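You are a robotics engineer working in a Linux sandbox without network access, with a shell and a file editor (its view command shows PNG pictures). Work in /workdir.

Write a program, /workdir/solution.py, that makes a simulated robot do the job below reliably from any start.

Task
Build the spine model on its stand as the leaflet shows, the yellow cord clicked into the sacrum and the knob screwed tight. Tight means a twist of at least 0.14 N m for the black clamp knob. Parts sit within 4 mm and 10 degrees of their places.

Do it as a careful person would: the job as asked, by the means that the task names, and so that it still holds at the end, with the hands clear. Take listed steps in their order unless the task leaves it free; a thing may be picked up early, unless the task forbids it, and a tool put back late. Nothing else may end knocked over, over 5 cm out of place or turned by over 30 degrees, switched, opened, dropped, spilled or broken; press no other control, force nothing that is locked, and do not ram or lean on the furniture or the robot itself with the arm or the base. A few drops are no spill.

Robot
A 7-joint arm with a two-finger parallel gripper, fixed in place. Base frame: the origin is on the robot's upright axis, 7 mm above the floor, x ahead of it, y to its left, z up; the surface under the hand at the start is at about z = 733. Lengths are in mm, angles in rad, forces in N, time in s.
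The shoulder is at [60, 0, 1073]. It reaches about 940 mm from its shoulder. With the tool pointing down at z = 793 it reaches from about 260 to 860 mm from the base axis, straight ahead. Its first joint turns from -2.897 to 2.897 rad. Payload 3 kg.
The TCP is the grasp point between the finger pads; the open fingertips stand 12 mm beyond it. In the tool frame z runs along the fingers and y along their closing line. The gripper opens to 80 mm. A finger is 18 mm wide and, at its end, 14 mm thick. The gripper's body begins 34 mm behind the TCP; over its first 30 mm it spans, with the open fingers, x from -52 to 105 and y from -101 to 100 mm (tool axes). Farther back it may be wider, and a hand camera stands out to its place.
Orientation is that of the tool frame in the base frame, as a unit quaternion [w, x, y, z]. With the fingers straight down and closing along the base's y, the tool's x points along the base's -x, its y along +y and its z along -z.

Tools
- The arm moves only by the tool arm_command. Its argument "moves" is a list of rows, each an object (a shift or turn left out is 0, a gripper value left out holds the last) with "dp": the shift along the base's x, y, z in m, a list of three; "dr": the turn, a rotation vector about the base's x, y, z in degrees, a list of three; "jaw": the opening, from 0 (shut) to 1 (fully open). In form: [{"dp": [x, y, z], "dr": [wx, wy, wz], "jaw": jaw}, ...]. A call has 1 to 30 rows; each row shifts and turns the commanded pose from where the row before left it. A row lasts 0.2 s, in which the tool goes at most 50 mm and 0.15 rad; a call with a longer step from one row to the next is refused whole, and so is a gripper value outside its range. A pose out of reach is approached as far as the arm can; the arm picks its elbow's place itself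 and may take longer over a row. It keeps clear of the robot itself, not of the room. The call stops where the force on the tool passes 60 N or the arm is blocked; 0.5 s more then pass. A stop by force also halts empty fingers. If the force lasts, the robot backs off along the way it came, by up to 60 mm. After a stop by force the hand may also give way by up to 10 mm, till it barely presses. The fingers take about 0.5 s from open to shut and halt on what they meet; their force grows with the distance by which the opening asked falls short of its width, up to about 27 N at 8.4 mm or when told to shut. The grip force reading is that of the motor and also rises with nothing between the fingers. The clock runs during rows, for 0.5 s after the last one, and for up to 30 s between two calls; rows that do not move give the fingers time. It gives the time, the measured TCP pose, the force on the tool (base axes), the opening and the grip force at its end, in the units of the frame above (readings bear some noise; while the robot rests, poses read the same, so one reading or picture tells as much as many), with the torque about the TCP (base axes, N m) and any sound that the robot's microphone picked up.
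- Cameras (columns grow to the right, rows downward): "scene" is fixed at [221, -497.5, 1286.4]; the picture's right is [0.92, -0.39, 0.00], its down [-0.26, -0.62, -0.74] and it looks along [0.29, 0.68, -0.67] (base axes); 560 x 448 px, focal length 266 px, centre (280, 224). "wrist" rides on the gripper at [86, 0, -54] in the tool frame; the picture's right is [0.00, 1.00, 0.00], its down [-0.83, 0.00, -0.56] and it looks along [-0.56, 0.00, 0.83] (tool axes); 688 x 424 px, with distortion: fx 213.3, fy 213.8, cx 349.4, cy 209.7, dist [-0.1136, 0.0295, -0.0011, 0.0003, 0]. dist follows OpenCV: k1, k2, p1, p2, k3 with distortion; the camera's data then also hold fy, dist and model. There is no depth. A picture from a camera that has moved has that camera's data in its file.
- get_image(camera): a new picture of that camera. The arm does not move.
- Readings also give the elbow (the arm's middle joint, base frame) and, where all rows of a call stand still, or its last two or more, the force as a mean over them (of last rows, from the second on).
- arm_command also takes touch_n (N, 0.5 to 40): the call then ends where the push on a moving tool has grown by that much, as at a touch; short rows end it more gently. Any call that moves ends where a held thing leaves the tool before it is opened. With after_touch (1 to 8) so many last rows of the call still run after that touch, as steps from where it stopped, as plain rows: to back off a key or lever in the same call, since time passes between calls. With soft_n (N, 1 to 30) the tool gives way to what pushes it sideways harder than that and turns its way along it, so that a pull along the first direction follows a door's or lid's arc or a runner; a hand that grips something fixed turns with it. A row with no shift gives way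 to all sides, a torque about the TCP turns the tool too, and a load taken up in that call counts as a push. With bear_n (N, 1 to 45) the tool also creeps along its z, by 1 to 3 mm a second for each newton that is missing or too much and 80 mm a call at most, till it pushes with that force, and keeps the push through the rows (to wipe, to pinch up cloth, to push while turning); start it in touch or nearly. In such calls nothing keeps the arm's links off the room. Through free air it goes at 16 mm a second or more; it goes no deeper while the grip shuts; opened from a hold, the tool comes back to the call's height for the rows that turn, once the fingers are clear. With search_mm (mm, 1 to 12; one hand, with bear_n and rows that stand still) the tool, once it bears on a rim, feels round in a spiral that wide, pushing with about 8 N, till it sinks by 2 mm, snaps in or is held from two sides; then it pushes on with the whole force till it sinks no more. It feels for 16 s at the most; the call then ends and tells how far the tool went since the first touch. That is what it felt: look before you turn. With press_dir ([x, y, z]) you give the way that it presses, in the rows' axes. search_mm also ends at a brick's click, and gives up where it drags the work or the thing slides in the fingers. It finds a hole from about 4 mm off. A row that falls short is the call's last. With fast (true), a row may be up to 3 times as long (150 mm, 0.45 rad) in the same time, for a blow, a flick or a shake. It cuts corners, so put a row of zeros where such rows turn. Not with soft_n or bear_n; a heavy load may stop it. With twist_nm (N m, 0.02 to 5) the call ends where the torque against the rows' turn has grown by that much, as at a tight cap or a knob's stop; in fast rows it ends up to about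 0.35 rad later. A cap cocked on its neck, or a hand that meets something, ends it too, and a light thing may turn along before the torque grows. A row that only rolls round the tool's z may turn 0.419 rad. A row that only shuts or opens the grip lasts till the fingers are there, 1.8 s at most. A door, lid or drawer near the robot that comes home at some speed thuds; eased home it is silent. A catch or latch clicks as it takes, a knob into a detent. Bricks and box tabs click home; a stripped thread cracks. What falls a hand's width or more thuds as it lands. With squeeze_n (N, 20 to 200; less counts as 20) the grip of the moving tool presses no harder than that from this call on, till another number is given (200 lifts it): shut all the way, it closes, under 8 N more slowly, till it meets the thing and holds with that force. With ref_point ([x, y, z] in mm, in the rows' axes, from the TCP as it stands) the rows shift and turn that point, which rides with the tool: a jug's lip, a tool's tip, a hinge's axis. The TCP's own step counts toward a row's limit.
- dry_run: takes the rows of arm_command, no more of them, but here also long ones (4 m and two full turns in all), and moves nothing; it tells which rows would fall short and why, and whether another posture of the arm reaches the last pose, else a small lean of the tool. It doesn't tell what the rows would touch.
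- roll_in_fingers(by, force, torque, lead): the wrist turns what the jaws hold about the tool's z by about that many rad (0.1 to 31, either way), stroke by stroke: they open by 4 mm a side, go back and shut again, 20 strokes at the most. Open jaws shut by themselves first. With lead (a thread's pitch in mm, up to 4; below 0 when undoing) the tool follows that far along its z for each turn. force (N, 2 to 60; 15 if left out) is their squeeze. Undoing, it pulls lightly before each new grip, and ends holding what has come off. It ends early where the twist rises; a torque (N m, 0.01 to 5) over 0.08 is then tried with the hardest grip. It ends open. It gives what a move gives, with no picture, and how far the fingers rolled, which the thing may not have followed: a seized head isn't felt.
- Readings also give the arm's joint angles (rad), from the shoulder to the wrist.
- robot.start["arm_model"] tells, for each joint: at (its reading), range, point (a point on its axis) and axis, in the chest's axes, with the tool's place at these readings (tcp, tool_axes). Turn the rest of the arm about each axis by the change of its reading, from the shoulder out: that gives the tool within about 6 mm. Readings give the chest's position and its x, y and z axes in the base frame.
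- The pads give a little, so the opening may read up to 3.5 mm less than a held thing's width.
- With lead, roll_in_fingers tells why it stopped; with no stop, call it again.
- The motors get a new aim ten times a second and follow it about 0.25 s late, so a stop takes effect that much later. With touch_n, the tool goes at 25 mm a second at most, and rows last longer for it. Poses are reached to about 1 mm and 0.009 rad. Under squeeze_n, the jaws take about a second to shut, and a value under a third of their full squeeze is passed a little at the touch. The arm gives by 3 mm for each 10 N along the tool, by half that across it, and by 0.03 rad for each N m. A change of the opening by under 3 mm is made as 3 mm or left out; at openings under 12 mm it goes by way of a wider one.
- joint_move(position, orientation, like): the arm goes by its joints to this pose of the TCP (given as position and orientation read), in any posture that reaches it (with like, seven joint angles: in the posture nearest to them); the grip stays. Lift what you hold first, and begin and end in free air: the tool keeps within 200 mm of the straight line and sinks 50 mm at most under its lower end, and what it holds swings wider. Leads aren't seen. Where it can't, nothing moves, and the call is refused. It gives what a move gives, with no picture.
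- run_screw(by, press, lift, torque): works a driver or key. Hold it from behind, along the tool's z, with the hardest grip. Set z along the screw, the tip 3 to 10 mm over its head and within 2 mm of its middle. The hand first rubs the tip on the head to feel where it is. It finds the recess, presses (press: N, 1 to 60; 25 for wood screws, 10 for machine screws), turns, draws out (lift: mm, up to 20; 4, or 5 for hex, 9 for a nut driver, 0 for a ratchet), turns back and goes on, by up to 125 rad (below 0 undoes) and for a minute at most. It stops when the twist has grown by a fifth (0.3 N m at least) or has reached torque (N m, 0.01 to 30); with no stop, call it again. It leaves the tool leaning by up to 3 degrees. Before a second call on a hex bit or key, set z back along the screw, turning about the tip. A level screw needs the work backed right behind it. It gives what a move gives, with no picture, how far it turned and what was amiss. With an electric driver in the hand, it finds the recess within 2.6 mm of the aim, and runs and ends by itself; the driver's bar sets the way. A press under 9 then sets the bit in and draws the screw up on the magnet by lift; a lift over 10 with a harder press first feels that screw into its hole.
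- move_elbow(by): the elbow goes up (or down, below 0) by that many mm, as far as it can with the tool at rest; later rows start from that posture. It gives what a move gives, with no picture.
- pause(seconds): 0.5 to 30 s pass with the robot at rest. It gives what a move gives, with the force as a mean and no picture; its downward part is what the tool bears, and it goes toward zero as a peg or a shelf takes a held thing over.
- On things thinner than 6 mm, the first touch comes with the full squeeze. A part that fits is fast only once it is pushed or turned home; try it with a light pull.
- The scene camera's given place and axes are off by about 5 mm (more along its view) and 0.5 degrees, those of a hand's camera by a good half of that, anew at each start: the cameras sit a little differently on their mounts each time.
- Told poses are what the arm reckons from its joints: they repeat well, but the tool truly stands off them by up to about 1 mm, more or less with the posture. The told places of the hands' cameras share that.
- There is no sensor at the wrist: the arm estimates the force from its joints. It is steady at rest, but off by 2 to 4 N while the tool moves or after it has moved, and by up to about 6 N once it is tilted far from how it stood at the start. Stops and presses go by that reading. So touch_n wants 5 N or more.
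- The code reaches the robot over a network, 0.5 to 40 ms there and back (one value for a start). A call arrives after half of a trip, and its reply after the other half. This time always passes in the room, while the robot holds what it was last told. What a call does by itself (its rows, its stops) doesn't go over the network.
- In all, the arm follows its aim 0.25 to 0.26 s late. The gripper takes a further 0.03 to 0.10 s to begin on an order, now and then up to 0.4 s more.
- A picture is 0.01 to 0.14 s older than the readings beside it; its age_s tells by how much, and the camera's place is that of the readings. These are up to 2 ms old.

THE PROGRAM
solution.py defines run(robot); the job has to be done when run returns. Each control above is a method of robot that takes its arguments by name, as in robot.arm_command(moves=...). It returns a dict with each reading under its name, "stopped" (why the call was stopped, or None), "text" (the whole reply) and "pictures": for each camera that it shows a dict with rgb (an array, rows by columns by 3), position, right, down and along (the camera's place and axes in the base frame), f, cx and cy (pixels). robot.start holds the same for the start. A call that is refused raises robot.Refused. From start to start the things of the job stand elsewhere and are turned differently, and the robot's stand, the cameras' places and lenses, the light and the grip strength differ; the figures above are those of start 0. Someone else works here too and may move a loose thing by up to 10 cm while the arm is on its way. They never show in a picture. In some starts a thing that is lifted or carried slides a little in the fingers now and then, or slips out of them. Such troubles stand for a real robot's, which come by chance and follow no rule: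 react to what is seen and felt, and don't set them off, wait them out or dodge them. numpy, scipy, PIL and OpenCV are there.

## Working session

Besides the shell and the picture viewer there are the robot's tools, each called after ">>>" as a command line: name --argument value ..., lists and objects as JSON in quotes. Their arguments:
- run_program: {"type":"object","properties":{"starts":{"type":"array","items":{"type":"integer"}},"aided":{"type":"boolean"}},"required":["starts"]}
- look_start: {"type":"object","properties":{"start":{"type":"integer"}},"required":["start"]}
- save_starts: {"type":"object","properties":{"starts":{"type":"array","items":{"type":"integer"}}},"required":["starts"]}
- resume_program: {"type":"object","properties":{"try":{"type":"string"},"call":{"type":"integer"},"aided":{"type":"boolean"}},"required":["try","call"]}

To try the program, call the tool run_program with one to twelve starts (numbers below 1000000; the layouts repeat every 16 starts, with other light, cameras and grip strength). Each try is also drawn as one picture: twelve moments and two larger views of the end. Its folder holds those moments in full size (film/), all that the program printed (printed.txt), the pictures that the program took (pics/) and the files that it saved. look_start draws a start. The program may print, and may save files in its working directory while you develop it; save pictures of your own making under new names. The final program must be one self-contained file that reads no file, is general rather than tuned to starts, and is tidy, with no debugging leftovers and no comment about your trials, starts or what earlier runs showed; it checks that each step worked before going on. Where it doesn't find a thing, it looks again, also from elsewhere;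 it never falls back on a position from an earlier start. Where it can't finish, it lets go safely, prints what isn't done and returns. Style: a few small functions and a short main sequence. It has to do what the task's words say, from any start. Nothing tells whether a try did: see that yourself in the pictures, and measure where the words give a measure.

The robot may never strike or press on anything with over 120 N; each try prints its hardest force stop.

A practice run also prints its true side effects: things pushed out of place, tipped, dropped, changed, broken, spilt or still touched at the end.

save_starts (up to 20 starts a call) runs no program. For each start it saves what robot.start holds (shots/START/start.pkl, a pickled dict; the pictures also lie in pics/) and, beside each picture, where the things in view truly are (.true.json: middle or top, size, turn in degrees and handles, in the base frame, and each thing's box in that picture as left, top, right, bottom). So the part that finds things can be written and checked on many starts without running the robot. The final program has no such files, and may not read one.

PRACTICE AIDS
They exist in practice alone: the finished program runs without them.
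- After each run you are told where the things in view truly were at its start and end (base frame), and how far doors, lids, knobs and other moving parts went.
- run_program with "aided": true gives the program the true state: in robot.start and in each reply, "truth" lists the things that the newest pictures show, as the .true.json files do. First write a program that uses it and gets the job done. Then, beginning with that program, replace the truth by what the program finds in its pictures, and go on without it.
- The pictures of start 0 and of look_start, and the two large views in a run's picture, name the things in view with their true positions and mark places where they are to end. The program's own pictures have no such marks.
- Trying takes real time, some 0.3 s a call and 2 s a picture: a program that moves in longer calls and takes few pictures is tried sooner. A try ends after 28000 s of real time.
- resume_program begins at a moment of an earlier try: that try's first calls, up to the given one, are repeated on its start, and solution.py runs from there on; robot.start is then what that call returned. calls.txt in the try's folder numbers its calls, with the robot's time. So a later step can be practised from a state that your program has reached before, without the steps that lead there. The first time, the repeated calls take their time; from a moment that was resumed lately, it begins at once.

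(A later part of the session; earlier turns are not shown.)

```bash
cd /workdir && cat src/d_arm.py src/e_bench.py
```

```text
# ---------------------------------------------------------------- the robot

class Arm:
    """The robot's controls, with its newest readings."""

    def __init__(self, robot):
        self.robot, self.chain = robot, Chain(robot.start)
        self.mount, self.sounds = np.eye(4), ""
        self.load = []  # balls that cover the held part
        self.note(robot.start)

    def note(self, reply):
        w, x, y, z = reply["orientation"]
        self.pose = pose_of(reply["position"], Rotation.from_quat([x, y, z, w]).as_matrix())
        self.joints, self.opening = np.array(reply["joint angles"]), reply["gripper_width"]
        self.sounds += str(reply.get("heard", ""))
        self.reply = reply
        return reply

    def send(self, rows, **options):
        return self.note(self.robot.arm_command(moves=rows, **options))

    def line(self, goal, step=40.0, radians=0.14, **options):
        """Move straight to a pose, so far each row; tells whether nothing stopped the move."""
        shift, twist = difference(self.pose, goal)
        count = 1 + int(max(np.linalg.norm(shift) / step, np.linalg.norm(twist) / radians))
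        row = {"dp": (shift / count / 1000).tolist(), "dr": np.degrees(twist / count).tolist()}
        return not any(self.send([row] * min(30, count - done), **options)["stopped"]
                       for done in range(0, count, 30))

    def shift(self, by, step=40.0, **options):
        return self.line(shifted(self.pose, by), step, **options)

    def settle(self, goal, point=(0, 0, 0), within=0.35, rounds=5):
        """Bring a point that rides with the tool exactly over its place at the goal."""
        self.line(goal, 20)
        for done in range(rounds):
            miss = (place(goal, point) - place(self.pose, point)) * [1, 1, done < 2]
            askew = np.degrees(np.linalg.norm(difference(self.pose, goal)[1])) > 0.6
            if np.linalg.norm(miss * [1, 1, 0.5]) < within and not askew:
                break
            self.line(goal if askew else shifted(self.pose, miss))

    def swing(self, goal, joints, halvings=3):
        """Move by the joints, in shorter legs where the robot finds no way at once."""
        x, y, z, w = Rotation.from_matrix(goal[:3, :3]).as_quat().tolist()
        try:
            return not self.note(self.robot.joint_move(
                position=goal[:3, 3].tolist(), orientation=[w, x, y, z], like=joints.tolist()))["stopped"]
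        except self.robot.Refused as refusal:
            log('REFUSED', refusal, goal[:3, 3], joints)
            if not halvings:
                return self.line(goal, touch_n=12)
        half = (self.joints + joints) / 2
        via = self.chain.frames(half[None])[0, 6]
        via[2, 3] = max(via[2, 3], min(self.pose[2, 3], goal[2, 3]))
        return self.swing(via, half, halvings - 1) and self.swing(goal, joints, halvings - 1)

    def roll(self, degrees, step=23.0, **options):
        """Turn the hand clockwise about its own axis; tells whether nothing stopped it."""
        count = 1 + int(abs(degrees) / step)
        return not self.send([{"dr": (self.pose[:3, 2] * degrees / count).tolist()}] * count, **options)["stopped"]

    def jaws(self, opening):
        self.send([{"jaw": float(np.clip(opening / 80, 0, 1))}])

    def picture(self):
        data = self.robot.get_image(camera="wrist")["pictures"]["wrist"]
        return Picture(data, self.pose, self.opening, self.mount)


# ---------------------------------------------------------------- what is on the table

@dataclass(eq=False)
class Part:
    name: str
    at: np.ndarray
    yaw: float = 0.0
    tilt: float = 0.0  # about its x: -90 or 90 where it has fallen on its side, -180 upside down

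    @property
    def kind(self):
        return kind_of(self.name)

    @property
    def pose(self):
        return pose_of(self.at, turn("z", self.yaw) @ turn("x", self.tilt))


def kind_of(name):
    return "vertebra" if name in VERTEBRAE else name.split()[-1]


# Upright posts (x, y, radius, top) that cover a part, in its own frame.
POSTS = {"disc": [(-8, 0, 17, 0), (8, 0, 17, 0)], "knob": [(0, 0, 15, 0)],
         "vertebra": [(-9, 0, 19, 0), (9, 0, 19, 0), (-32, 31, 10, -3), (32, 31, 10, -3),
                      (-16, 36, 5, 5), (16, 36, 5, 5), (0, 28, 22, -3), (0, 53, 9, -3)],
         "sacrum": [(0, 10, 33, 0), (-35, 9, 18, 0), (35, 9, 18, 0)],
         "cord": [(0, 0, 7, 0), (0, 0, 12, -190), (0, 0, 48, -228)],
         "stand": [(x, y, 26, 0) for x in range(-50, 51, 25) for y in range(-35, 56, 30)]}
# Balls (x, y, z, radius) that cover a part, in its own frame.
BODY = {"disc": [(x, 0, -5, 17) for x in (-8, 8)], "knob": [(0, 0, -9, 16)],
        "vertebra": [(x, y, -12, 22) for x, y in ((-9, 0), (9, 0), (-24, 30), (24, 30), (0, 42))],
        "sacrum": [(x, 10, -25, 33) for x in (-24, 0, 24)],
        "cord": [(0, 0, -z, 8) for z in range(0, 231, 10)]}
# For a part on its side: its tilt, and how high its middle is.
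LYING = {"vertebra": (90, 18), "sacrum": (-90, 28), "cord": (-90, CORD_RADIUS), "knob": (-90, 14)}


def gap_between(posts, others):
    return (np.linalg.norm(posts[:, None, :2] - others[:, :2], axis=-1) - posts[:, 2:3] - others[:, 2]).min()


@dataclass(eq=False)
class Bench:
    """All that is known about the table."""
    colour: np.ndarray
    z: float
    scale: float = 1.0
    outline: np.ndarray = None                  # of the table's open top
    fixed: list = field(default_factory=list)   # posts for the leaflet, the walls and the cord's holder
    loose: list = field(default_factory=list)   # parts that lie about
    built: list = field(default_factory=list)   # names of the parts on the stand
    tried: list = field(default_factory=list)   # the tool's poses where it has gone for a part
    stand: Part = None                          # its frame is at the rod's foot
    tip: np.ndarray = None                      # of the rod
    rod_offset: np.ndarray = None               # of the tip from where the plate's outline puts it
    socket_offset: np.ndarray = None            # of the cord's socket, in the stand's frame

    @property
    def socket(self):
        return place(self.stand.pose, self.socket_offset)

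    def height(self, name):
        return HEIGHT[kind_of(name)] * self.scale

    def length(self, name):
        return CORD_LENGTH * self.scale if name == "cord" else self.height(name)

    def stack_top(self):
        return self.stand.at[2] + sum(self.height(name) for name in self.built if name != "cord")

    def seat(self, name):
        """The next part as it is to sit on the stand."""
        if name == "cord":
            return Part(name, self.socket + UP * (CORD_LENGTH - SOCKET_DEPTH) * self.scale)
        return Part(name, np.append(self.tip[:2], self.stack_top() + self.height(name)), self.stand.yaw)

    def inside(self, point):
        """How far a point is within the table's open top."""
        return cv2.pointPolygonTest(self.outline, (float(point[0]), float(point[1])), True)

    def missing(self):
        """The kinds of which fewer parts are known than are still needed."""
        return Counter(map(kind_of, ORDER[len(self.built):])) - Counter(part.kind for part in self.loose)

    def middle(self, part):
        return place(part.pose, (0, 11 * self.scale * (part.name == "sacrum"), -self.length(part.name) / 2))

    def centred(self, name, middle, yaw, tilt):
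        return Part(name, middle - self.middle(Part(name, 0 * UP, yaw, tilt)), yaw, tilt)

    def ground(self, point):
        """The point under the given one on the table, or on the stand's plate."""
        x, y, _ = place(np.linalg.inv(self.stand.pose), point) / self.scale
        return np.append(point[:2], self.stand.at[2] if abs(x) < 75 and abs(y - 10) < 70 else self.z)

    def posts_of(self, part, shape=None):
        shape = np.array(BODY[part.kind] if part.tilt else shape or POSTS[part.kind]) * self.scale
        if part.tilt:
            return np.insert(place(part.pose, shape[:, :3]) + UP * shape[:, 3:], 2, shape[:, 3], axis=1)
        return np.insert(place(part.pose, shape[:, [0, 1, 3]]), 2, shape[:, 2], axis=1)

    def model_posts(self):
        stack = (self.stack_top() - self.stand.at[2]) / self.scale
        model = [(0, 0, ROD_RADIUS, ROD_HEIGHT - HEIGHT["stand"])]
        if self.built:
            model += [(x, y, r, HEIGHT["sacrum"]) for x, y, r, _ in POSTS["sacrum"]]
        if "cord" in self.built:
            model.append((0, CORD_OFFSET, CORD_RADIUS, 252))
        if "L5" in self.built:
            model += [(x, y, r, stack + top) for x, y, r, top in POSTS["vertebra"]]
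        return self.posts_of(self.stand, model)

    def posts(self, without=None):
        return np.vstack([*self.fixed, self.model_posts(),
                          *(self.posts_of(part) for part in [self.stand, *self.loose] if part is not without)])

    def propped(self, part):
        """Whether a part is so close to something else that it may lean on it."""
        return gap_between(self.posts_of(part), self.posts(without=part)) < 0


def shows(bench, pictures, part):
    """Whether the pictures have a part's colour where it is believed to be, if in the hand's shadow."""
    points = np.outer(range(10, 180, 5), -UP) if part.name == "cord" else circle(24) * 10 - UP * 0.8 * bench.length(part.name)
    shade = 0.2 if part.name == "sacrum" else 0.6
    samples = [picture.sample(colour_mask(picture, bench.colour, COLOUR.get(part.name, "bone"), shade) * 1.0,
                              [place(part.pose, points)]) for picture in pictures]
    log('shows', part.name, np.concatenate([values[seen] for values, seen in samples] + [[0.45]]).mean())
    return sum((values - 0.45)[seen].sum() for values, seen in samples) >= 0


def top_mask(bench, pictures, grid, name):
    return grid.merge(pictures, [colour_mask(p, bench.colour, name) for p in pictures]) > 0.5


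def map_table(bench, pictures, grid):
    """Find the table's outline, and fence off the leaflet and what lies beyond the far edges."""
    bare = ndimage.binary_opening(top_mask(bench, pictures, grid, "table"), iterations=2)
    top = largest(ndimage.binary_fill_holes(ndimage.binary_closing(bare, iterations=4)))
    gap = 45 / grid.step
    top |= ndimage.distance_transform_edt(ndimage.distance_transform_edt(~top) < gap) > gap
    contours, _ = cv2.findContours(top.astype(np.uint8), cv2.RETR_EXTERNAL, cv2.CHAIN_APPROX_NONE)
    columns, rows = max(contours, key=len)[:, 0].T
    bench.outline = grid.points[rows, columns, :2].astype(np.float32)
    corners = cv2.boxPoints(cv2.minAreaRect(bench.outline))
    middle, far = corners.mean(0), 2e4
    bench.fixed = leaflet_posts(bench, corners)
    for edge in (corners + np.roll(corners, 1, axis=0)) / 2:
        outward = unit(edge - middle)
        if outward @ edge > 0:
            bench.fixed.append((*(edge + outward * (far + 15)), far, bench.z + far))


def leaflet_posts(bench, corners):
    """The leaflet cuts a notch into the table's outline and leans back from its front edge."""
    notch = np.array([point for point in bench.outline
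                      if cv2.pointPolygonTest(corners, point.tolist(), True) > 50])
    if len(notch) < 60:
        raise Trouble("the leaflet is not to be seen")
    best = []
    for yaw in bearing(notch.mean(0)) + np.arange(-50, 51):
        local = notch @ turn("z", yaw)[:2, :2]
        near = np.abs(local[:, 0, None] - local[::5, 0]) < 4
        edge = local[near[:, near.sum(0).argmax()]]
        if len(edge) > len(best):
            best, axes = edge, turn("z", yaw)[:2, :2]
    front, ends = np.median(best[:, 0]), (best[:, 1].min() + 15, best[:, 1].max() - 15)
    return [(*axes @ (front + 22 + back, side), 25, bench.z + min(1.85 * (back + 15), 270))
            for back in range(0, 141, 20) for side in np.linspace(*ends, 13)]


def spot_parts(bench, pictures, centre, half):
    """Rough places of the discs and bones in a square of the table; a large bone may be of either kind."""
    found = []
    for name, level, areas in (("sacrum", 24, (2400, 7000)), ("vertebra", 24, (700, 4500)),
                               ("grey disc", 9, (500, 2600)), ("red disc", 9, (500, 2600))):
        grid = Grid([centre[0], centre[1], bench.z + level], half, 2.0)
        for at, radius, area in () if name in bench.built[:1] else blobs(
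                grid, top_mask(bench, pictures, grid, COLOUR.get(name, "bone"))):
            if 12 < radius / bench.scale < 36 and areas[0] < area / bench.scale ** 2 < areas[1]:
                found.append(Part(name, bench.ground(at) + UP * bench.height(name)))
    return [part for part in found if bench.inside(part.at) > 8 and apart(part.at, bench.tip) > 30]


def views_of(pictures, point, margin=25, steepness=0.45):
    """The pictures that show a point and what is round it, the steepest view first."""
    def steep(picture):
        return unit(picture.camera[:3, 3] - point)[2]
    return sorted((p for p in pictures if steep(p) > steepness
                   and p.sample(p.grey, [point + circle(8) * margin])[1].all()), key=steep, reverse=True)


def locate(bench, picture, part, reach=8.0, strict=True):
    """The exact pose of a part that lies flat near where it is believed to be, or None."""
    scale = bench.scale
    if part.kind == "knob":
        values, share = fit_outline([picture], oval_model("knob"), [*part.at, 0, scale], [0, 1], (6, 3, 1.5))
        log('knob', share)
        return Part(part.name, values[:3], part.yaw) if share > 0.6 else None
    if part.kind == "sacrum":
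        return locate_sacrum(bench, picture, part, reach)
    hole = find_hole(picture, part.at, reach, 3.7 * scale)
    if hole is None:
        return None
    fits = []
    for name in VERTEBRAE if part.kind == "vertebra" else [part.name]:
        start = best_fit([picture], oval_model(name), ([*hole, yaw, scale] for yaw in range(0, 180, 6)))
        fits.append((outline_score([picture], oval_model(name), start), name, start))
    _, name, start = max(fits)
    values, share = fit_outline([picture], oval_model(name), start, [0, 1, 3, 4], (2.0, 1.0))
    if share < 0.45 or abs(values[4] / scale - 1) > 0.12 or apart(values, hole) > 3:
        if strict:
            return None
        values = start
    found = Part(name, (values[:3] + hole) / 2, values[3])
    return tell_vertebra(bench, picture, found, values[4]) if part.kind == "vertebra" else found


def patch_mean(bench, picture, image, pose, xs, ys, z=0):
    return picture.sample(image, place(pose, np.array([list(product(xs, ys, [z]))]) * bench.scale))[0][0].mean(0)


def tell_vertebra(bench, picture, part, size):
    """Turn a vertebra's frame toward its arch, and name it by its width and its tip's colour."""
    def mean_over(image, yaw, *patch):
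        return patch_mean(bench, picture, image, upright(part.at, yaw), *patch)

    bone = colour_mask(picture, bench.colour, "bone").astype(np.float32)
    yaw = max((part.yaw, part.yaw + 180), key=lambda y: mean_over(bone, y, (-13, 13), range(22, 37), -6))
    tip = (mean_over(picture.colour, yaw, (-1, 0, 1), range(42, 50), -8)
           - mean_over(picture.colour, yaw, (-13, 13), range(-5, 6)))[:2]
    wide = OVAL[part.name][0] * size / bench.scale
    name = min(VERTEBRAE, key=lambda n: np.hypot(*(tip - VERTEBRAE[n])) + abs(wide - OVAL[n][0]) / 6)
    return Part(name, part.at, yaw)


def locate_sacrum(bench, picture, part, reach):
    """The sacrum by its wings and its two holes, of which the cord's socket is the wider."""
    scale = bench.scale
    first = find_hole(picture, part.at, reach + 8, 4.2 * scale)
    if first is None:
        return None
    round_it = (first + circle(72) * CORD_OFFSET * scale)[:, None]
    inner, outer = (picture.sample(picture.grey, round_it + circle(12) * r * scale)[0] for r in (3, 9))
    second = find_hole(picture, round_it[np.argmax(outer.min(1) - inner.max(1)), 0], 3, 4.6 * scale)
    if second is None:
        return None
    socket, hole = sorted((first, second), key=lambda at: np.divide(*(
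        picture.sample(picture.grey, [at + circle(24) * r * scale])[0].mean() for r in (4.6, 9))))
    socket, hole = find_hole(picture, socket, 2, 5.6 * scale), find_hole(picture, hole, 2, 3.7 * scale)
    if socket is None or hole is None or abs(apart(socket, hole) / scale - CORD_OFFSET) > 3.5:
        return None
    found, bare = Part(part.name, hole, bearing(socket - hole) - 90), colour_mask(picture, bench.colour, "table") * 1.0
    wings = [patch_mean(bench, picture, bare, found.pose, (33 * side, 37 * side), (8, 11, 14), -15) for side in (-1, 1)]
    return found if max(wings) < 0.4 else None


def locate_lying(bench, picture, part):
    """A part on its side, by its silhouette from above, or None.

    At its top the sacrum is wider, the knob is ribbed, and the cord and a vertebra are narrower."""
    length, (tilt, height) = bench.length(part.name), LYING[part.kind]
    grid = Grid(bench.ground(part.at) + UP * height * bench.scale, length + 40, 0.7)
    mask = top_mask(bench, [picture], grid, COLOUR.get(part.name, "bone")) & ~top_mask(bench, [picture], grid, "table")
    if not mask[5:-5, 5:-5].any():
        return None
    points = grid.points[largest(ndimage.binary_closing(mask, iterations=4))]
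    yaw = np.argmin(np.ptp(points @ circle(720).T, axis=0)) / 2 + (0 if part.name == "cord" else 90)
    x, y, _ = (points @ turn("z", yaw)).T
    weights = np.full(len(x), 1 if part.name == "sacrum" else -1)
    if part.name == "knob":
        left, right = picture.sample(picture.grey, [points + turn("z", yaw)[:, 0] * side for side in (-1, 1)])[0]
        weights = np.abs(left - right) * (np.abs(x - x.mean()) < 9) * (np.abs(y - y.mean()) < length / 2 - 1.5)
    end = 20 if part.name == "sacrum" else 7
    log('lying', part.name, np.ptp(y) - length, np.ptp(x), weights[y < y.min() + end].sum(), weights[y > y.max() - end].sum())
    if weights[y < y.min() + end].sum() > weights[y > y.max() - end].sum():
        x, y, yaw = -x, -y, yaw + 180
    if not -8 < np.ptp(y) - length < {"knob": 6, "cord": 30}.get(part.name, 19):
        return None
    middle = turn("z", yaw) @ [x.mean(), (y.min() + y.max()) / 2, points[0, 2]]
    return bench.centred(part.name, middle, yaw + 90 + tilt, tilt)


def upside_down(bench, picture, part):
    """Whether a vertebra shows no lettering, the sacrum no notches by its socket, or the knob its bore."""
    def mean_over(xs, ys, image=picture.grey):
        return patch_mean(bench, picture, image, part.pose, xs, ys)

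    if part.kind == "vertebra":
        log('letters', mean_over(range(-6, 7), range(-13, -7)) / mean_over((-12, 12), range(-8, 0)))
        return mean_over(range(-6, 7), range(-13, -7)) > 0.92 * mean_over((-12, 12), range(-8, 0))
    if part.kind == "sacrum":
        unlike_face = np.linalg.norm(picture.colour - mean_over((-12, 12), (0, 8), picture.colour), axis=-1)
        log('notch', mean_over((-16, -14, 14, 16), (19, 20, 21), unlike_face))
        return mean_over((-16, -14, 14, 16), (19, 20, 21), unlike_face) < 0.25
    log('bore', mean_over((-1, 1), (-1, 1)) / mean_over((-6, 6), (-6, 6)))
    return part.kind == "knob" and abs(np.log(mean_over((-1, 1), (-1, 1)) / mean_over((-6, 6), (-6, 6)))) > 0.25


def examine(bench, picture, part, propped):
    """The pose of a part, however it lies, in a picture from straight above it; or None."""
    if part.name == "cord":
        return locate_lying(bench, picture, part)
    found = locate(bench, picture, part, 12)
    if found and upside_down(bench, picture, found):
        return Part(found.name, found.at - UP * bench.height(found.name), found.yaw + 180, -180)
    if not found and part.kind in LYING:
        found = locate_lying(bench, picture, part)
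    return found or locate(bench, picture, part, 12, strict=not propped)


def locate_in(bench, pictures, part, reach=8.0):
    for picture in views_of(pictures, part.at)[:3]:
        found = locate(bench, picture, part, reach)
        if found:
            return found
    return None


def find_stand(bench, pictures, centre, half, free):
    """Fit the plate, the largest island on the table; its label tells which way it faces."""
    grid = Grid([centre[0], centre[1], bench.z + 12], half, 3.0)
    islands = [(radius, at) for at, radius, _ in blobs(grid, ~top_mask(bench, pictures, grid, "table"))
               if 52 < radius < 95 and bench.inside(at) > 50]
    if not islands:
        raise Trouble("the stand is not to be seen")
    middle = np.append(max(islands, key=lambda island: island[0])[1][:2], bench.z + bench.height("stand"))
    views, model = views_of(pictures, middle, 20), plate_model()
    label = np.array([[(x, y, 0) for x in range(54, 66, 2) for y in range(-25, 46, 3)]])

    def values_at(yaw, scale):
        return np.array([*place(upright(middle, yaw), [0, -10 * scale, 0]), yaw, scale])

    def lettering(values):
        points = place(upright(values[:3], values[3]), label * values[4])
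        return sum((np.abs(np.diff(grey)) * seen[:, 1:]).mean()
                   for grey, seen in (view.sample(view.grey, points) for view in views[:3]))

    if not views:
        raise Trouble("the stand is not to be seen")
    scales = (0.92, 0.96, 1.0, 1.04, 1.08) if 4 in free else (bench.scale,)
    values = best_fit(views[:1], model, (values_at(yaw, s) for yaw in range(0, 180, 5) for s in scales))
    values = max((values_at(values[3] + quarter, values[4]) for quarter in (0, 90, 180, 270)), key=lettering)
    values, share = fit_outline(views, model, values, free, (12, 6, 3, 2))
    if share < 0.4:
        raise Trouble("the stand's plate could not be measured")
    return values


def best_on_table(bench, grid, scores, least, name):
    """The named part at the best score on the table, or None."""
    for index in np.argsort(scores, axis=None)[::-1][:(scores > least).sum()]:
        at = grid.points.reshape(-1, 3)[index]
        if bench.inside(at) > 15:
            return Part(name, np.append(at[:2], bench.z + bench.height(name)))
    return None


def find_knob(bench, pictures, centre, half):
    grid = Grid([centre[0], centre[1], bench.z + 12], half, 2.0)
    dark, bare = (grid.merge(pictures, [colour_mask(p, bench.colour, name) for p in pictures])
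                  for name in ("dark", "table"))
    scores = grid.ring_mean(dark, 0, 12) * grid.ring_mean(bare * (1 - dark), 20, 28)
    return best_on_table(bench, grid, scores, 0.55, "knob")


def find_cord(bench, pictures, centre, half):
    """The cord lies where all views see a yellow line, or stands where they see yellow at all heights."""
    masks, votes = [colour_mask(p, bench.colour, "yellow") for p in pictures], 0
    grid = Grid([centre[0], centre[1], bench.z + CORD_RADIUS], half, 3.0)
    line = grid.merge(pictures, map(ndimage.binary_dilation, masks), 1) > 0.75
    points = grid.points[largest(line)] if line.any() else grid.points[0, :1]
    axis = np.linalg.svd(points - points.mean(0))[2][0]
    log('line', np.ptp(points @ axis))
    if np.ptp(points @ axis) > 0.35 * bench.length("cord"):
        return Part("cord", points.mean(0) + axis * bench.length("cord") / 2, bearing(axis) - 90, -90)
    for level in (60, 100, 140, 180):
        grid = Grid([centre[0], centre[1], bench.z + level], half, 3.0)
        votes = votes + ndimage.maximum_filter(grid.merge(pictures, masks), 3)
    return best_on_table(bench, grid, ndimage.gaussian_filter(votes, 1.0), 1.8, "cord")
```

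```bash
cd /workdir && cat src/f_plan.py src/g_survey.py src/h_find.py
```

```text
# ---------------------------------------------------------------- getting about

SAFE_GAP, ROOMY_GAP = 2.0, 15.0
# Where the hand may leave the table's airspace: so far toward the robot, so far to the left.
EXITS = [[(0, 0), (60, 0), (130, 0), (220, 0)],
         [(back, side) for back in (-70, 0, 90, 200) for side in (-170, -80, 80, 170)] + [(-80, 0)]]


@dataclass
class Way:
    """Poses from low over the table up to travelling height, and the joint angles up there."""
    poses: list
    joints: np.ndarray
    cost: float


def gap_cost(gap):
    return np.inf if gap < SAFE_GAP else max(ROOMY_GAP - gap, 0) ** 2 / 30


def rise_needed(bench, pose, carried):
    """How far under travelling height the hand is; up there all that it carries clears the rod."""
    hang = max(radius - pose[2, :3] @ (x, y, z) for x, y, z, radius in carried)
    return max(bench.tip[2] + 45 + hang - pose[2, 3], 0)


def way_up(chain, bench, joints, poses, posts, opening, load=()):
    """The clearest way through these poses and on upward, from one of these postures, or None.

    The load counts only past the given poses, where it has come free."""
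    posts = posts[np.hypot(*(posts[:, :2] - poses[0][:2, 3]).T) - posts[:, 2] < 650]
    fingers, given, last = finger_balls(opening), len(poses), poses[-1]
    if len(joints):
        joints = joints[chain.clearance(joints, posts, fingers) >= SAFE_GAP]
    if not len(joints):
        return None
    carried = fingers + list(load)
    rise = rise_needed(bench, last, carried)
    radial = turn("z", bearing(last[:3, 3] - chain.shoulder))
    best = Way([], joints[0], np.inf)
    for exits in EXITS:
        shifts = [radial @ [-back, side, rise] for back, side in exits]
        paths = np.array([poses + [shifted(last, shift * (k / 16) ** 2) for k in range(2, 17)] for shift in shifts])
        steps, possible = chain.follow(np.repeat(joints, len(exits), 0), np.tile(paths, (len(joints), 1, 1, 1)))
        for index in np.flatnonzero(possible):
            cost = np.abs(steps[index, :, 2]).max() ** 2 + np.hypot(*exits[index % len(exits)]) / 300
            if cost >= best.cost:
                continue
            low = chain.clearance(steps[index, :given], posts, fingers).min()
            high = chain.clearance(steps[index, given:], posts, carried)
            cost += gap_cost(low) / 2 + gap_cost(high.min()) / 2 + gap_cost(high[3:].min())
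            if cost < best.cost:
                best = Way([*poses, paths[index % len(exits), -1]], steps[index, -1], cost)
        if best.cost < 3:
            break
    return best if best.poses else None


def way_to(chain, bench, poses, posts, opening, load=()):
    joints = chain.postures(poses[-1], (0, 0.35, -0.35, 0.8, -0.8, 1.3, -1.3))
    if len(joints):
        steps, possible = chain.follow(joints, np.tile(poses[::-1], (len(joints), 1, 1, 1)))
        joints = steps[possible, -1]
    return way_up(chain, bench, joints, poses, posts, opening, load)


def rise(arm, bench):
    """Go up to travelling height; a hand that is hemmed in first feels its way straight up."""
    while rise_needed(bench, arm.pose, finger_balls(arm.opening) + arm.load) > 3:
        way = way_up(arm.chain, bench, arm.joints[None], [arm.pose], bench.posts(), arm.opening, arm.load)
        level = arm.pose[2, 3]
        free = arm.line(way.poses[-1]) if way else arm.shift(UP * 25, 5, touch_n=20)
        if not free or arm.pose[2, 3] < level + 1:
            raise Trouble("the way up is not free")


def line_is_clear(arm, bench, poses):
    """Whether the hand can go straight to the first pose, and then on through the others."""
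    path = np.array([[*poses_between(arm.pose, poses[0], 30), *poses]])
    (steps,), (possible,) = arm.chain.follow(arm.joints[None], path)
    posts, fingers = bench.posts(), finger_balls(arm.opening)
    gaps = arm.chain.clearance(steps[:30], posts, fingers + arm.load)
    return (possible and np.abs(steps[29:, 2]).max() < 0.6
            and gaps.min() >= max(min(ROOMY_GAP, gaps[0], gaps[-1]), SAFE_GAP)
            and arm.chain.clearance(steps[30:], posts, fingers).min() >= SAFE_GAP)


def travel(arm, bench, way):
    """Go to the highest of a way's given poses: straight if that is clear, else over the top."""
    if not line_is_clear(arm, bench, way.poses[-2::-1]):
        rise(arm, bench)
        if not arm.swing(way.poses[-1], way.joints):
            raise Trouble("the arm was stopped on its way across")
    if not arm.line(way.poses[-2]):
        raise Trouble("the arm was stopped on its way")


def go_to(arm, bench, poses):
    """Go to the first of these poses that is well clear of everything; returns it, or None."""
    posts = bench.posts()
    for pose in poses:
        way = way_to(arm.chain, bench, [pose], posts, arm.opening, arm.load)
        if way and way.cost < 2:
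            travel(arm, bench, way)
            return pose
    return None


def look_from(arm, bench, poses):
    return None if go_to(arm, bench, poses) is None else arm.picture()


def camera_at(position, yaw, lean):
    pose = hand_pose(position, yaw, lean)
    return shifted(pose, pose[:3, :3] @ [-86, 0, 54])


def over(arm, point, distances):
    """Poses that put the camera straight over a point, those with the least turning first."""
    azimuth = bearing(point - arm.chain.shoulder)
    now = bearing(arm.pose[:3, 1]) - 90 - bearing(arm.pose[:3, 3] - arm.chain.shoulder)
    yaws = sorted(range(-90, 181, 45), key=lambda yaw: abs(wrap(yaw - now)) + abs(yaw) / 2)
    for distance, lean, yaw in product(distances, (20, 35), yaws):
        yield camera_at(point + UP * distance, azimuth + yaw, lean)


def look_round(arm, bench, tip, count):
    """Pictures of a pole's tip from so many sides, a quarter turn apart."""
    azimuth, pictures = bearing(tip - arm.chain.shoulder), []
    for side in (-90, 0, 90, 180)[::1 if arm.joints[6] > -0.8 else -1]:
        yaws = azimuth + side + np.array([0, 20, -20])
        pictures += filter(None, [look_from(arm, bench, (
            camera_at(tip + turn("z", yaw) @ [-45, 0, height], yaw, lean)
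            for height, lean, yaw in product((75, 110, 150), (0, -12, 20), yaws)))])
        if len(pictures) == count:
            break
    if len(pictures) < 2:
        raise Trouble("there is no room to look from two sides")
    return pictures


# ---------------------------------------------------------------- looking round

TABLE_MIDDLE, TABLE_HALF = (550, 0), 950  # the square that is searched
RADII = (600, 440, 660, 520)              # of the arcs from which it is seen


def overview(arm, height, radius):
    """Pictures of the whole table from high above, and the table's colour."""
    def shoot(azimuth):
        pose = hand_pose(turn("z", azimuth) @ [radius, 0, 0] + [*arm.chain.shoulder[:2], height], azimuth, 12)
        if not arm.swing(pose, arm.chain.postures(pose, [0])[0]):
            raise Trouble("the arm was stopped while looking round")
        return arm.picture()

    def is_table(picture, azimuth, distance):
        spot = turn("z", azimuth) @ [distance, 0, 0] + [*arm.chain.shoulder[:2], height - 390]
        bare, seen = picture.sample(colour_mask(picture, colour, "table").astype(np.float32),
                                    Grid(spot, 80, 8).points)
        return (bare * seen).sum() > 0.3 * seen.sum()

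    arm.shift(UP * max(height - arm.pose[2, 3], 0))
    pictures = [arm.picture(), shoot(0)]
    colour = np.median(pictures[1].colour[30:250, 170:520].reshape(-1, 3), axis=0)
    for side in (-1, 1):
        pictures.append(shoot(side * 20))
        for azimuth in (side * 40, side * 60):
            if not any(is_table(pictures[-1], azimuth + side * 15, radius + more) for more in (0, 200)):
                break
            pictures.append(shoot(azimuth))
    return pictures, colour


def survey(arm, radius):
    """Find the table, the stand and every part, roughly."""
    pictures, colour = overview(arm, arm.chain.floor + 390, radius)
    bench = Bench(colour, arm.chain.floor)
    map_table(bench, pictures, Grid([*TABLE_MIDDLE, bench.z], 1300, 4.0))
    set_stand(bench, find_stand(bench, pictures, TABLE_MIDDLE, TABLE_HALF, [0, 1, 2, 3, 4]))
    take_stock(arm, bench, pictures, [other for other in RADII if other != radius][:2])
    if "cord" in bench.missing() or bench.missing().total() > 2:
        raise Trouble("could not make out every " + ", ".join(bench.missing()))
    return bench, pictures


def list_parts(bench, pictures):
    """Note all loose parts that can be made out in the pictures; returns the doubtful ones."""
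    pictures = [picture.without(bench.model_posts(), bench.stand.at[2]) for picture in pictures]
    cord = "cord" not in bench.built and find_cord(bench, pictures, TABLE_MIDDLE, TABLE_HALF)
    bench.loose = [cord] if cord else [part for part in bench.loose if part.name == "cord"]
    if bench.loose:
        pictures = [picture.without(bench.posts_of(bench.loose[0])[:1], bench.z + 20) for picture in pictures]
    spotted = spot_parts(bench, pictures, TABLE_MIDDLE, TABLE_HALF)
    spotted += filter(None, [find_knob(bench, pictures, TABLE_MIDDLE, TABLE_HALF)])
    doubtful = []
    for part in spotted:
        if all(apart(part.at, other.at) > 22 or other.name == "cord" for other in bench.loose):
            found = locate_in(bench, pictures, part)
            (bench.loose if found else doubtful).append(found or part)
    log('parts', [p.name[:4] for p in bench.loose], doubtful)
    return doubtful


def take_stock(arm, bench, pictures, radii):
    """Note the loose parts, and add pictures from further arcs as long as some are missing."""
    doubtful = list_parts(bench, pictures)
    for radius in radii:
        if bench.missing():
            pictures += overview(arm, bench.z + 390, radius)[0]
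            doubtful = list_parts(bench, pictures)
    needed = [part for part in doubtful if part.kind in bench.missing()]
    bench.loose = needed + [part for part in bench.loose
                            if part.name == "cord" or all(apart(part.at, other.at) > 22 for other in needed)]


def set_stand(bench, values):
    bench.stand, bench.scale = Part("stand", values[:3], values[3]), values[4]
    bench.z = values[2] - bench.height("stand")
    bench.tip = np.append(values[:2], bench.z + ROD_HEIGHT * bench.scale)
    for part in bench.loose:
        if not part.tilt:
            part.at = bench.ground(part.at) + UP * bench.height(part.name)


def calibrate(arm, bench, pictures):
    """Look at a disc from all sides, then find the camera's true place from the holes seen."""
    discs = [part for part in bench.loose if part.kind == "disc"]
    tall = [bench.stand] + [part for part in bench.loose if part.name == "cord"]
    disc = max(discs, key=lambda d: min(240, *(apart(d.at, t.at) for t in tall))
               - 0.5 * abs(apart(d.at, arm.chain.shoulder) - 480))
    azimuth = bearing(disc.at - arm.chain.shoulder)
    for yaw, lean in ((-95, 0), (-5, 0), (0, 30), (90, 0), (170, 0)):
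        pictures.append(look_from(arm, bench, (
            hand_pose(disc.at + UP * height, azimuth + yaw + aside, lean)
            for height in (45, 80) for aside in (0, 20, -20))))
    pictures[:] = filter(None, pictures)
    for reach in (8.0, 2.5):
        adjust_mount(arm.mount, bench, pictures, reach)
    close = [p for p in pictures if np.linalg.norm(p.camera[:3, 3] - disc.at) < 220]
    holes = [find_hole(picture, disc.at, 2, 3.7 * bench.scale) for picture in close]
    log('disc', disc, bench.z, [h if h is None else h - disc.at for h in holes])
    if sum(hole is not None for hole in holes) < max(len(close) - 1, 3):
        raise Trouble("the disc that was looked at has been moved")
    set_stand(bench, find_stand(bench, pictures, bench.stand.at, 200, [0, 1, 3, 4]))


def adjust_mount(mount, bench, pictures, reach):
    """Fit the mount's error and the holes' places so that all sightings agree."""
    parts = [part for part in bench.loose if part.kind in ("disc", "vertebra", "sacrum")]
    sightings = []
    for picture in pictures:
        holes = [(index, find_hole(picture, part.at, reach, 3.7 * bench.scale))
                 for index, part in enumerate(parts) if views_of([picture], part.at, 10, 0.6)]
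        holes = [(index, hole) for index, hole in holes if hole is not None]
        if holes:
            indices, points = map(np.array, zip(*holes))
            doubt = np.hypot(0.2, 60 / np.linalg.norm(points - picture.camera[:3, 3], axis=1))
            sightings.append((picture, indices, picture.project(points), doubt[:, None]))
    before = np.array([part.at for part in parts])
    doubts = np.ravel([(15, 15, bench.height(part.name) / 20) for part in parts])

    def misses(numbers):
        mount[:] = pose_of(numbers[:3], Rotation.from_rotvec(numbers[3:6] / 500).as_matrix())
        points = before + numbers[6:].reshape(-1, 3)
        return np.concatenate([((picture.project(points[indices]) - pixels) / doubt).ravel()
                               for picture, indices, pixels, doubt in sightings]
                              + [numbers[:6] / 3, numbers[6:] / doubts])

    result = least_squares(misses, np.zeros(6 + before.size), loss="soft_l1", max_nfev=30)
    if np.median(np.abs(misses(result.x))) > 2:
        raise Trouble("the pictures do not agree with each other")
    for part, at in zip(parts, before + result.x[6:].reshape(-1, 3)):
        part.at = at


def feel_height(arm, bench, point):
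    """The true height of a surface that is believed to be at a point, by the shut fingertips."""
    arm.jaws(0)
    azimuth = bearing(point - arm.chain.shoulder)
    pose = go_to(arm, bench, (hand_pose(point + UP * 40, azimuth + yaw) for yaw in (0, 45, -45, 90, -90, 135)))
    if pose is None or arm.line(shifted(pose, UP * -52), 1.8, touch_n=7):
        raise Trouble("nothing was felt where the pictures showed it")
    height = arm.pose[2, 3] - 12
    arm.line(pose)
    arm.jaws(80)
    log('felt', point, height)
    return height


def measure_rod(arm, bench):
    """Feel the rod's height, which gives the kit's scale, and see where exactly it stands."""
    scale = (feel_height(arm, bench, bench.tip) - bench.z) / ROD_HEIGHT
    set_stand(bench, np.array([*bench.tip[:2], bench.z + HEIGHT["stand"] * scale, bench.stand.yaw, scale]))
    pictures = look_round(arm, bench, bench.tip, 4)
    plate = find_stand(bench, pictures, bench.stand.at, 240, [0, 1, 3])
    rod, share = fit_pole(pictures, [*plate[:2], bench.tip[2]], ROD_RADIUS * scale, np.arange(3, 60, 1.5), [0, 1])
    log('rod', plate, bench.tip, rod, share)
    if apart(plate, bench.tip) > 15:
        raise Trouble("the stand has been moved")
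    bench.rod_offset = (rod - plate)[:2] * (share > 0.3 and apart(rod, plate) < 3.5)
    set_stand(bench, plate + [*bench.rod_offset, 0, 0, 0])


def stand_seen(bench, pictures, yaw):
    """The stand's place, yaw and scale in new pictures; a light stand gets nudged by the work."""
    values, share = fit_outline(pictures, plate_model(), [*bench.stand.at, yaw, bench.scale], [0, 1, 3], (12, 6, 3, 2))
    if share < 0.4:
        values = find_stand(bench, pictures, bench.stand.at, 240, [0, 1, 3])
    values = values + [*bench.rod_offset, 0, 0, 0]
    log('stand', values[:2] - bench.tip[:2], round(values[3] - bench.stand.yaw, 1), round(share, 2))
    return values


def check_stand(arm, bench):
    """Look at the stand from all sides and note where it is now; returns the pictures."""
    for _ in range(3):
        pictures = look_round(arm, bench, bench.tip, 4)
        values = stand_seen(bench, pictures, bench.stand.yaw)
        moved = max(apart(values, bench.tip), abs(wrap(values[3] - bench.stand.yaw)))
        if moved > 0.6:
            set_stand(bench, values)
        if moved < 10:
            return pictures
    raise Trouble("the stand does not keep its place")


def prepare(arm):
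    """Survey the table, calibrate the camera and measure the rod; all again if that fails."""
    for radius in (600, 560, 640, 520, 600):
        bench, arm.mount = None, np.eye(4)
        try:
            bench, pictures = survey(arm, radius)
            spot = free_spots(arm, bench, bench.posts(), bench.stand.at)[0]
            level = feel_height(arm, bench, spot) + bench.height("stand")
            set_stand(bench, np.array([*bench.stand.at[:2], level, bench.stand.yaw, bench.scale]))
            calibrate(arm, bench, pictures)
            measure_rod(arm, bench)
            return bench
        except Trouble as trouble:
            print(f"Looking again: {trouble}.")
            if bench:
                rise(arm, bench)
    raise Trouble("the kit could not be made out")


def measure_cord(arm, bench, guess):
    """The upright cord whose top is near the guess, or None."""
    pictures = look_round(arm, bench, guess, 3)
    values, share = fit_pole(pictures, guess, CORD_RADIUS * bench.scale, np.geomspace(16, 170, 30), [0, 1, 3, 4])
    log('cord', guess, values[:3], values[3:] * 230, share)
    cord = Part("cord", values[:3])
    return cord if share > 0.5 and shows(bench, pictures, cord) else None


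def look_at(arm, bench, part):
    """Look closely at a part and note its exact pose; tells whether it is there."""
    if part.name == "cord" and not part.tilt:
        found = measure_cord(arm, bench, part.at)
    else:
        lying_cord = part.name == "cord"
        face = bench.ground(bench.middle(part)) + UP * (120 if lying_cord else bench.height(part.name))
        picture = look_from(arm, bench, over(arm, face, (130, 200, 300, 400)))
        found = picture and examine(bench, picture, Part(part.name, face), bench.propped(part))
    log('look_at', part, found)
    if found:
        part.name, part.at, part.yaw, part.tilt = found.name, found.at, found.yaw, found.tilt
    return bool(found)


def search(arm, bench, radii=RADII):
    """Look over the whole table again, and note where the loose things are now."""
    rise(arm, bench)
    take_stock(arm, bench, overview(arm, bench.z + 390, radii[0])[0], radii[1:3])


def find(arm, bench, name):
    """The nearest loose part of that name, or a fallen one that may be it, freshly measured."""
    for attempt in range(len(RADII)):
        if attempt:
            search(arm, bench, np.roll(RADII, attempt - 1))
        alike = [part for part in bench.loose if part.name == name or part.kind == kind_of(name) == "vertebra"]
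        for part in sorted(alike, key=lambda p: (p.name != name, p.name in VERTEBRAE, apart(p.at, bench.tip))):
            there = look_at(arm, bench, part)
            if there and (part.name == name or part.tilt):
                return part
            if not there and not attempt:
                break
    raise Trouble(f"the {name} was not found")
```

```bash
cd /workdir && cat src/i_hold.py
```

```text
# ---------------------------------------------------------------- taking hold

PAD = 7.5           # from the TCP on to where the pads meet a part
GUIDE_LEAN = -50    # leaning this far, the hand can follow a part all the way down the rod
FLAT_LEAN = 65      # and so it can leaning this far the other way, with the camera on top
UPRIGHT_DEPTH = 28  # how far under the rod's tip an upright hand can bring a part's top
# The point between the pads in the part's frame, the hand's yaws, the width beyond the oval's
# and a cost. The first grip fits the part; the others only serve to move it on the table.
GRIPS = {"disc": [((0, 0, -3), (90,), 2, 1), ((0, 0, -3), (0,), 1, 0),
                  ((0, 0, -3), (22, -22, 70, -70, 45, -45), 1, 4)],
         "vertebra": [((0, 0, -9), (90,), -1, 1), ((0, 0, -14), (90, -90), -1, 0),
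                      ((0, 0, -14), (75, -75, 105, -105), -1, 3), ((0, 0, -3), (90, -90), 0, 4),
                      ((3, 13, -10), (-28, 152), 26, 6), ((-3, 13, -10), (28, -152), 26, 6)],
         "sacrum": [((0, 11.3, -7), (0, 180), 20, 1), ((0, 11.3, -16), (0, 180), 20, 0)],
         "cord": [((0, 0, -23), (90, 75, 105), 0, 0)],
         "knob": [((0, 0, -8.5), range(0, 360, 45), 0.6, 0)]}
LEANS = (0, 5, -5, 12, -12, 22, -22, 32, -32, 42, 50)
FITTING_LEANS = {"disc": (0, -10, 10, -20), "vertebra": (0, -12, 12, -24, 24, -36), "cord": LEANS,
                 "sacrum": (GUIDE_LEAN, -42, FLAT_LEAN, -32, 0), "knob": (0,)}
TURNS = {"disc": (0, 180), "cord": range(0, 360, 30), "knob": range(0, 360, 45)}  # that change nothing
# By a fallen part's kind and tilt: its grips, and the tilts and heights of its middle at which
# it is let go so that it settles on the next face.
FALLEN_GRIPS = {("vertebra", -180): [((0, 0, -13), (90, -90), -1, 0), ((0, 0, -23), (90, -90), 0, 4)],
                ("vertebra", 90): [((0, 0, -13), (90, -90), -1, 0)],
                ("sacrum", -180): [((0, 11, -41), (0, 180), 19, 0)],
                ("sacrum", -90): [((0, 0, -25), (0, 180), 50, 0)],
                ("knob", -180): [((0, 0, -9), (90, -90), 0.6, 0), ((0, 0, -9), (0, 45, -45), 0.6, 0)],
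                ("knob", -90): [((0, 0, -9), (90, -90), 0.6, 0), ((0, -4, -9), (0, 180), 18, 0)],
                ("cord", -90): [((0, 0, z - 120), (90, -90), 0, abs(z) / 20) for z in (0, 45, -45, 90, -90)]}
RIGHTING = {("vertebra", -180): [(-60, 55), (-68, 60)], ("vertebra", 90): [(8, 16)],
            ("sacrum", -180): [(-226, 38), (-134, 38)], ("sacrum", -90): [(-45, 37)],
            ("knob", -180): [(-95, 15)], ("knob", -90): [(-10, 12)]}


@dataclass
class Hold:
    """How a part is taken, and where it goes."""
    part: Part
    grip: np.ndarray    # the tool's pose in the part's frame
    width: float
    margin: float       # on either side of it, as the fingers come down
    to_part: Way
    to_goal: Way
    goal: Part = None   # the part as it is to lie, unless it goes on the stand

    def opening(self, margin):
        return min(self.width + 2 * margin, 80)

    def in_tool(self, points):
        return place(np.linalg.inv(self.grip), points)


def grips_of(part):
    return FALLEN_GRIPS[part.kind, part.tilt] if part.tilt else GRIPS[part.kind]


def grip_at(point, yaw, lean):
    return hand_pose(point, yaw, lean) @ upright(UP * -PAD, 0)


def leaned(pose, degrees):
    """The tool's pose once it has leaned over about the point between the pads."""
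    return pose @ pose_of(UP * PAD, turn("y", degrees)) @ upright(UP * -PAD, 0)


def lean_of(pose):
    return np.degrees(np.arctan2(pose[2, 0], -pose[2, 2]))


def too_low_by(bench, pose):
    """How far the fingertips, the hand's body, the camera or the cable's plug are too near the table."""
    corners = [(9, 0, 12), (-9, 0, 12), (0, 100, -34), (0, -100, -34), (102, 0, -57), (-53, 0, -45)]
    return max(bench.z + 2.5 - place(pose, corners)[:, 2].min(), 0)


def load_of(bench, part, grip):
    balls = np.array(BODY[part.kind]) * bench.scale
    return np.column_stack([place(np.linalg.inv(grip), balls[:, :3]), balls[:, 3]]).tolist()


def entry_pose(bench, name):
    """A part's pose where its lower end just meets the rod, or the cord's its socket."""
    return upright((bench.socket if name == "cord" else bench.tip) + UP * bench.length(name), bench.stand.yaw)


def paths_to_seat(bench, name, grip):
    """The tool's poses from where it lets a part go up to over the rod, the deepest path first."""
    entry, length = entry_pose(bench, name) @ grip, bench.length(name)
    above = [entry, shifted(entry, UP * 22)]
    if name in ("cord", "knob"):
        return [[shifted(entry, UP * -bench.scale * (SOCKET_DEPTH if name == "cord" else 8)), *above]]
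    depth = bench.tip[2] - bench.stack_top()
    top = shifted(entry, UP * -min(length + UPRIGHT_DEPTH + grip[2, 3] - 4.5, depth))
    if depth - length - UPRIGHT_DEPTH < 30:
        return [[top, *above]]
    lean = GUIDE_LEAN - lean_of(top) if lean_of(top) < FLAT_LEAN - 1 else 0
    seat = entry[2, 3] - depth + (5 if kind_of(name) == "disc" else 0)
    return [[*(shifted(leaned(top, lean), UP * z) for z in np.linspace(seat + gap - top[2, 3], 0, 5)),
             leaned(top, lean - 3 * (lean < -1)), leaned(top, lean * 0.75), leaned(top, lean / 2), top, *above]
            for gap in (0, 12, 30, 55, 85, 125) if seat + gap < top[2, 3]] + [[top, *above]]


def times_tried(bench, grasp):
    return sum(apart(grasp[:3, 3], old[:3, 3]) < 10 and abs(grasp[:3, 1] @ old[:3, 1]) > 0.98 for old in bench.tried)


def plan_hold(arm, bench, part, goals, grips, leans, spins, posts):
    """The best hold that can be taken at the part and brought to a goal, or None.

    goals gives, for a grip, the tool's paths down to the goal in order of preference."""
    best, least, scale, ways = None, np.inf, bench.scale, {}

    def way(poses, opening, load):
        key = (np.round(poses[0], 2) + 0.0).tobytes(), round(lean_of(poses[-1])), round(opening)
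        if key not in ways:
            ways[key] = way_to(arm.chain, bench, poses, posts, min(opening, 80), load)
        return ways[key]

    for margin, lean, (point, yaws, extra, base) in product((12, 4), leans, grips):
        base += min(abs(lean - leans[0]) / 6, leans.index(lean) * 1.5)
        for yaw, spin in product(yaws, spins if margin == 12 or not best or best.margin < 12 else ()):
            frame = part.pose @ upright(0 * UP, spin)
            grasp = grip_at(place(frame, np.multiply(point, scale)), part.yaw + yaw + spin * (not part.tilt), lean)
            if too_low_by(bench, grasp) > 6 or best and base + best.to_goal.cost > least - 0.3:
                continue
            grasp = shifted(grasp, UP * too_low_by(bench, grasp))
            grip = np.linalg.inv(frame) @ grasp
            width = (2 * np.hypot(*grip[:2, 1] * OVAL[part.name]) + extra) * scale
            load, paths = load_of(bench, part, grip), goals(grip)
            to_part = paths and way([shifted(grasp, UP * up) for up in (0, 30, 60)], width + 2 * margin, load)
            for rank, path in enumerate(paths if to_part else []):
                cost = base + to_part.cost + 2 * rank + 6 * times_tried(bench, grasp)
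                to_goal = cost < least and way(path, width + 12, load)
                if to_goal and cost + to_goal.cost < least:
                    best, least = Hold(part, grip, width, margin, to_part, to_goal), cost + to_goal.cost
    return best


def plan_fitting(arm, bench, part, posts):
    """A hold that brings a part to the stand, or None; only the cord may lie for that."""
    if part.tilt and part.name != "cord":
        return None
    return plan_hold(arm, bench, part, lambda grip: paths_to_seat(bench, part.name, grip), grips_of(part)[:1],
                     FITTING_LEANS[part.kind], TURNS.get(part.kind, (0,)), posts)


def free_spots(arm, bench, posts, near):
    """A few places on the table within easy reach, the roomiest first."""
    spots = [np.append(arm.chain.shoulder[:2], bench.z) + turn("z", azimuth) @ [radius, 0, 0]
             for radius in range(400, 676, 25) for azimuth in range(-80, 81, 3)]

    def room(spot):
        gaps = np.hypot(*(posts[:, :2] - spot[:2]).T) - posts[:, 2] - 70 * (posts[:, 3] > bench.z + 70)
        return min(gaps.min(), bench.inside(spot) - 20, 90) - apart(spot, near) / 40

    chosen = []
    for spot in sorted(spots, key=room, reverse=True):
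        if all(apart(spot, other) > 70 for other in chosen) and (not chosen or room(spot) > 55):
            chosen.append(spot)
    return chosen[:3]


def plan_move(arm, bench, part, goal, grips, leans, posts):
    """A hold that sets a part down elsewhere on the table, or None.

    A hand that is tilted sideways backs away level, so that its upper finger tips the part over."""
    def paths(grip):
        pose = goal.pose @ grip
        short, back = too_low_by(bench, pose), pose[:3, 1] * pose[2, 1] * [-90, -90, 0]
        return [] if short > 8 else [[shifted(pose, UP * short + by) for by in (back, 0, UP * 30, UP * 60)]]

    if gap_between(bench.posts_of(goal), posts) < 10:
        return None
    hold = plan_hold(arm, bench, part, paths, grips, leans, (0,) if part.tilt else TURNS.get(part.kind, (0,)), posts)
    return hold and replace(hold, goal=goal)


def plan_fetching(arm, bench, part, posts):
    """A hold that brings a part, as it lies, to a free place where it can be dealt with; or None."""
    if part.name == "cord" and not part.tilt:
        return None
    under = bench.ground(bench.middle(part))
    for spot, spin in product(free_spots(arm, bench, posts, part.at), (0, 90, -90, 180)):
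        goal = Part(part.name, place(upright(spot, spin), part.at - under), part.yaw + spin, part.tilt)
        if plan_fitting(arm, bench, goal, posts) or plan_righting(arm, bench, goal, posts):
            hold = plan_move(arm, bench, part, goal, grips_of(part), LEANS, posts)
            if hold:
                return hold
    return None


def plan_righting(arm, bench, part, posts):
    """A hold that turns a fallen part onto its next face, the hand leaning one way and then the other."""
    for tilt, height in RIGHTING.get((part.kind, part.tilt), []):
        swing = 0 if part.name == "sacrum" else abs(tilt - part.tilt)  # the sacrum is tilted sideways
        leans = sorted(range(-75, 76, 5), key=lambda lean: abs(2 * abs(lean) - swing))[:24 if swing else 3]
        for spot, yaw in product(free_spots(arm, bench, posts, part.at), (90, -90, 0, 180)):
            goal = bench.centred(part.name, spot + UP * height * bench.scale,
                                bearing(spot - arm.chain.shoulder) + yaw, tilt)
            hold = plan_move(arm, bench, part, goal, grips_of(part)[:1], leans, posts)
            if hold:
                return hold
    return None


def plan_next(arm, bench, part):
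    """What to do with a part: fit it, right it, fetch it, or at least clear a neighbour away."""
    plans = [plan_fitting, plan_righting, plan_fetching]
    failures = sum(apart(old[:3, 3], bench.middle(part)) < 25 for old in bench.tried)
    if failures % 2 or bench.tried and bench.propped(part):
        plans.reverse()
    for plan in plans:
        hold = plan(arm, bench, part, bench.posts(without=part))
        if hold:
            return hold
    for other in bench.loose:
        if other is not part and gap_between(bench.posts_of(other), bench.posts_of(part)) < 40:
            hold = look_at(arm, bench, other) and plan_fetching(arm, bench, other, bench.posts(without=other))
            if hold:
                return hold
    raise Trouble(f"the {part.name} is out of reach")


def pick_up(arm, bench, hold):
    """Take a part and, if it is as wide as it should be, lift it clear of its neighbours."""
    part, (grasp, near, above, _) = hold.part, hold.to_part.poses
    arm.jaws(hold.opening(hold.margin))
    travel(arm, bench, hold.to_part)
    bench.tried.append(grasp)
    if not still_there(bench, arm.picture(), part, exactly=not hold.goal and not part.tilt):
        raise Trouble(f"the {part.name} has been moved")
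    arm.settle(near, within=0.8)
    if not arm.line(shifted(grasp, UP), 4, touch_n=10):
        arm.line(above, 15)
        raise Trouble(f"the fingers met something beside the {part.name}")
    arm.settle(grasp)
    pose = grasp @ np.linalg.inv(hold.grip)
    arm.jaws(0)
    slip = (np.linalg.inv(grasp) @ arm.pose)[1, 3]
    hold.grip = np.linalg.inv(pose) @ shifted(arm.pose, -slip * arm.pose[:3, 1])
    log('grip', part.name, arm.opening, hold.width, hold.grip[:3, 3], round(lean_of(grasp)))
    if abs(arm.opening + 1 - hold.width) > (14 if hold.goal else 3) or arm.opening < 3:
        arm.jaws(hold.opening(hold.margin))
        arm.line(above, 15)
        raise Trouble(f"the fingers did not close on the {part.name}")
    hold.width = arm.opening; arm.picture()
    bench.loose.remove(part)
    if part.name == "cord" and not part.tilt:
        bench.fixed.extend(bench.posts_of(part)[1:])
    arm.load = load_of(bench, part, hold.grip)
    if not arm.shift(UP * 60, 12):
        raise Trouble(f"the {part.name} did not come up")


def check_grip(arm, hold):
    if arm.opening < hold.width - 6:
        arm.load = []
        raise Trouble(f"the {hold.part.name} slipped out of the fingers")


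def still_there(bench, picture, part, exactly):
    """Check a part's place by its outline or, where that does not show, by its colour."""
    if not exactly or not views_of([picture], part.at, 0, 0.3):
        return shows(bench, [picture], part)
    if part.name == "cord":
        model, values = pole_model(CORD_RADIUS * bench.scale, np.arange(16, 170, 5.0)), [*part.at, 0, 0]
    else:
        model, values = oval_model(part.name), [*part.at, part.yaw, bench.scale]
    values, share = fit_outline([picture], model, values, [0, 1], (2, 1))
    log('still', part.name, values[:3] - part.at, share)
    return share > 0.3 and apart(values, part.at) < 3


def let_go(arm, hold):
    arm.jaws(hold.opening(6))
    arm.load = []


def put_down(arm, bench, hold, way, goal):
    """Set the held part on the table at the foot of a way."""
    check_grip(arm, hold)
    travel(arm, bench, way)
    arm.settle(way.poses[-2], within=0.8)
    arm.line(shifted(way.poses[-4], UP * -2), 2.5, touch_n=8)
    check_grip(arm, hold)
    log('down', goal); arm.picture()
    let_go(arm, hold)
    arm.shift(way.poses[0][:3, 3] - way.poses[-4][:3, 3], 3, touch_n=15)
    arm.shift(UP * 60, 15)
    bench.loose.append(goal)


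def put_back(arm, bench, hold):
    """Return the held part to where it was taken, or else set it on whatever is under it."""
    try:
        put_down(arm, bench, hold, hold.to_part, hold.part)
    finally:
        if arm.load:
            arm.shift(UP * (bench.z - arm.pose[2, 3]), 5, touch_n=8)
            let_go(arm, hold)
            arm.shift(UP * 60, 15)
```

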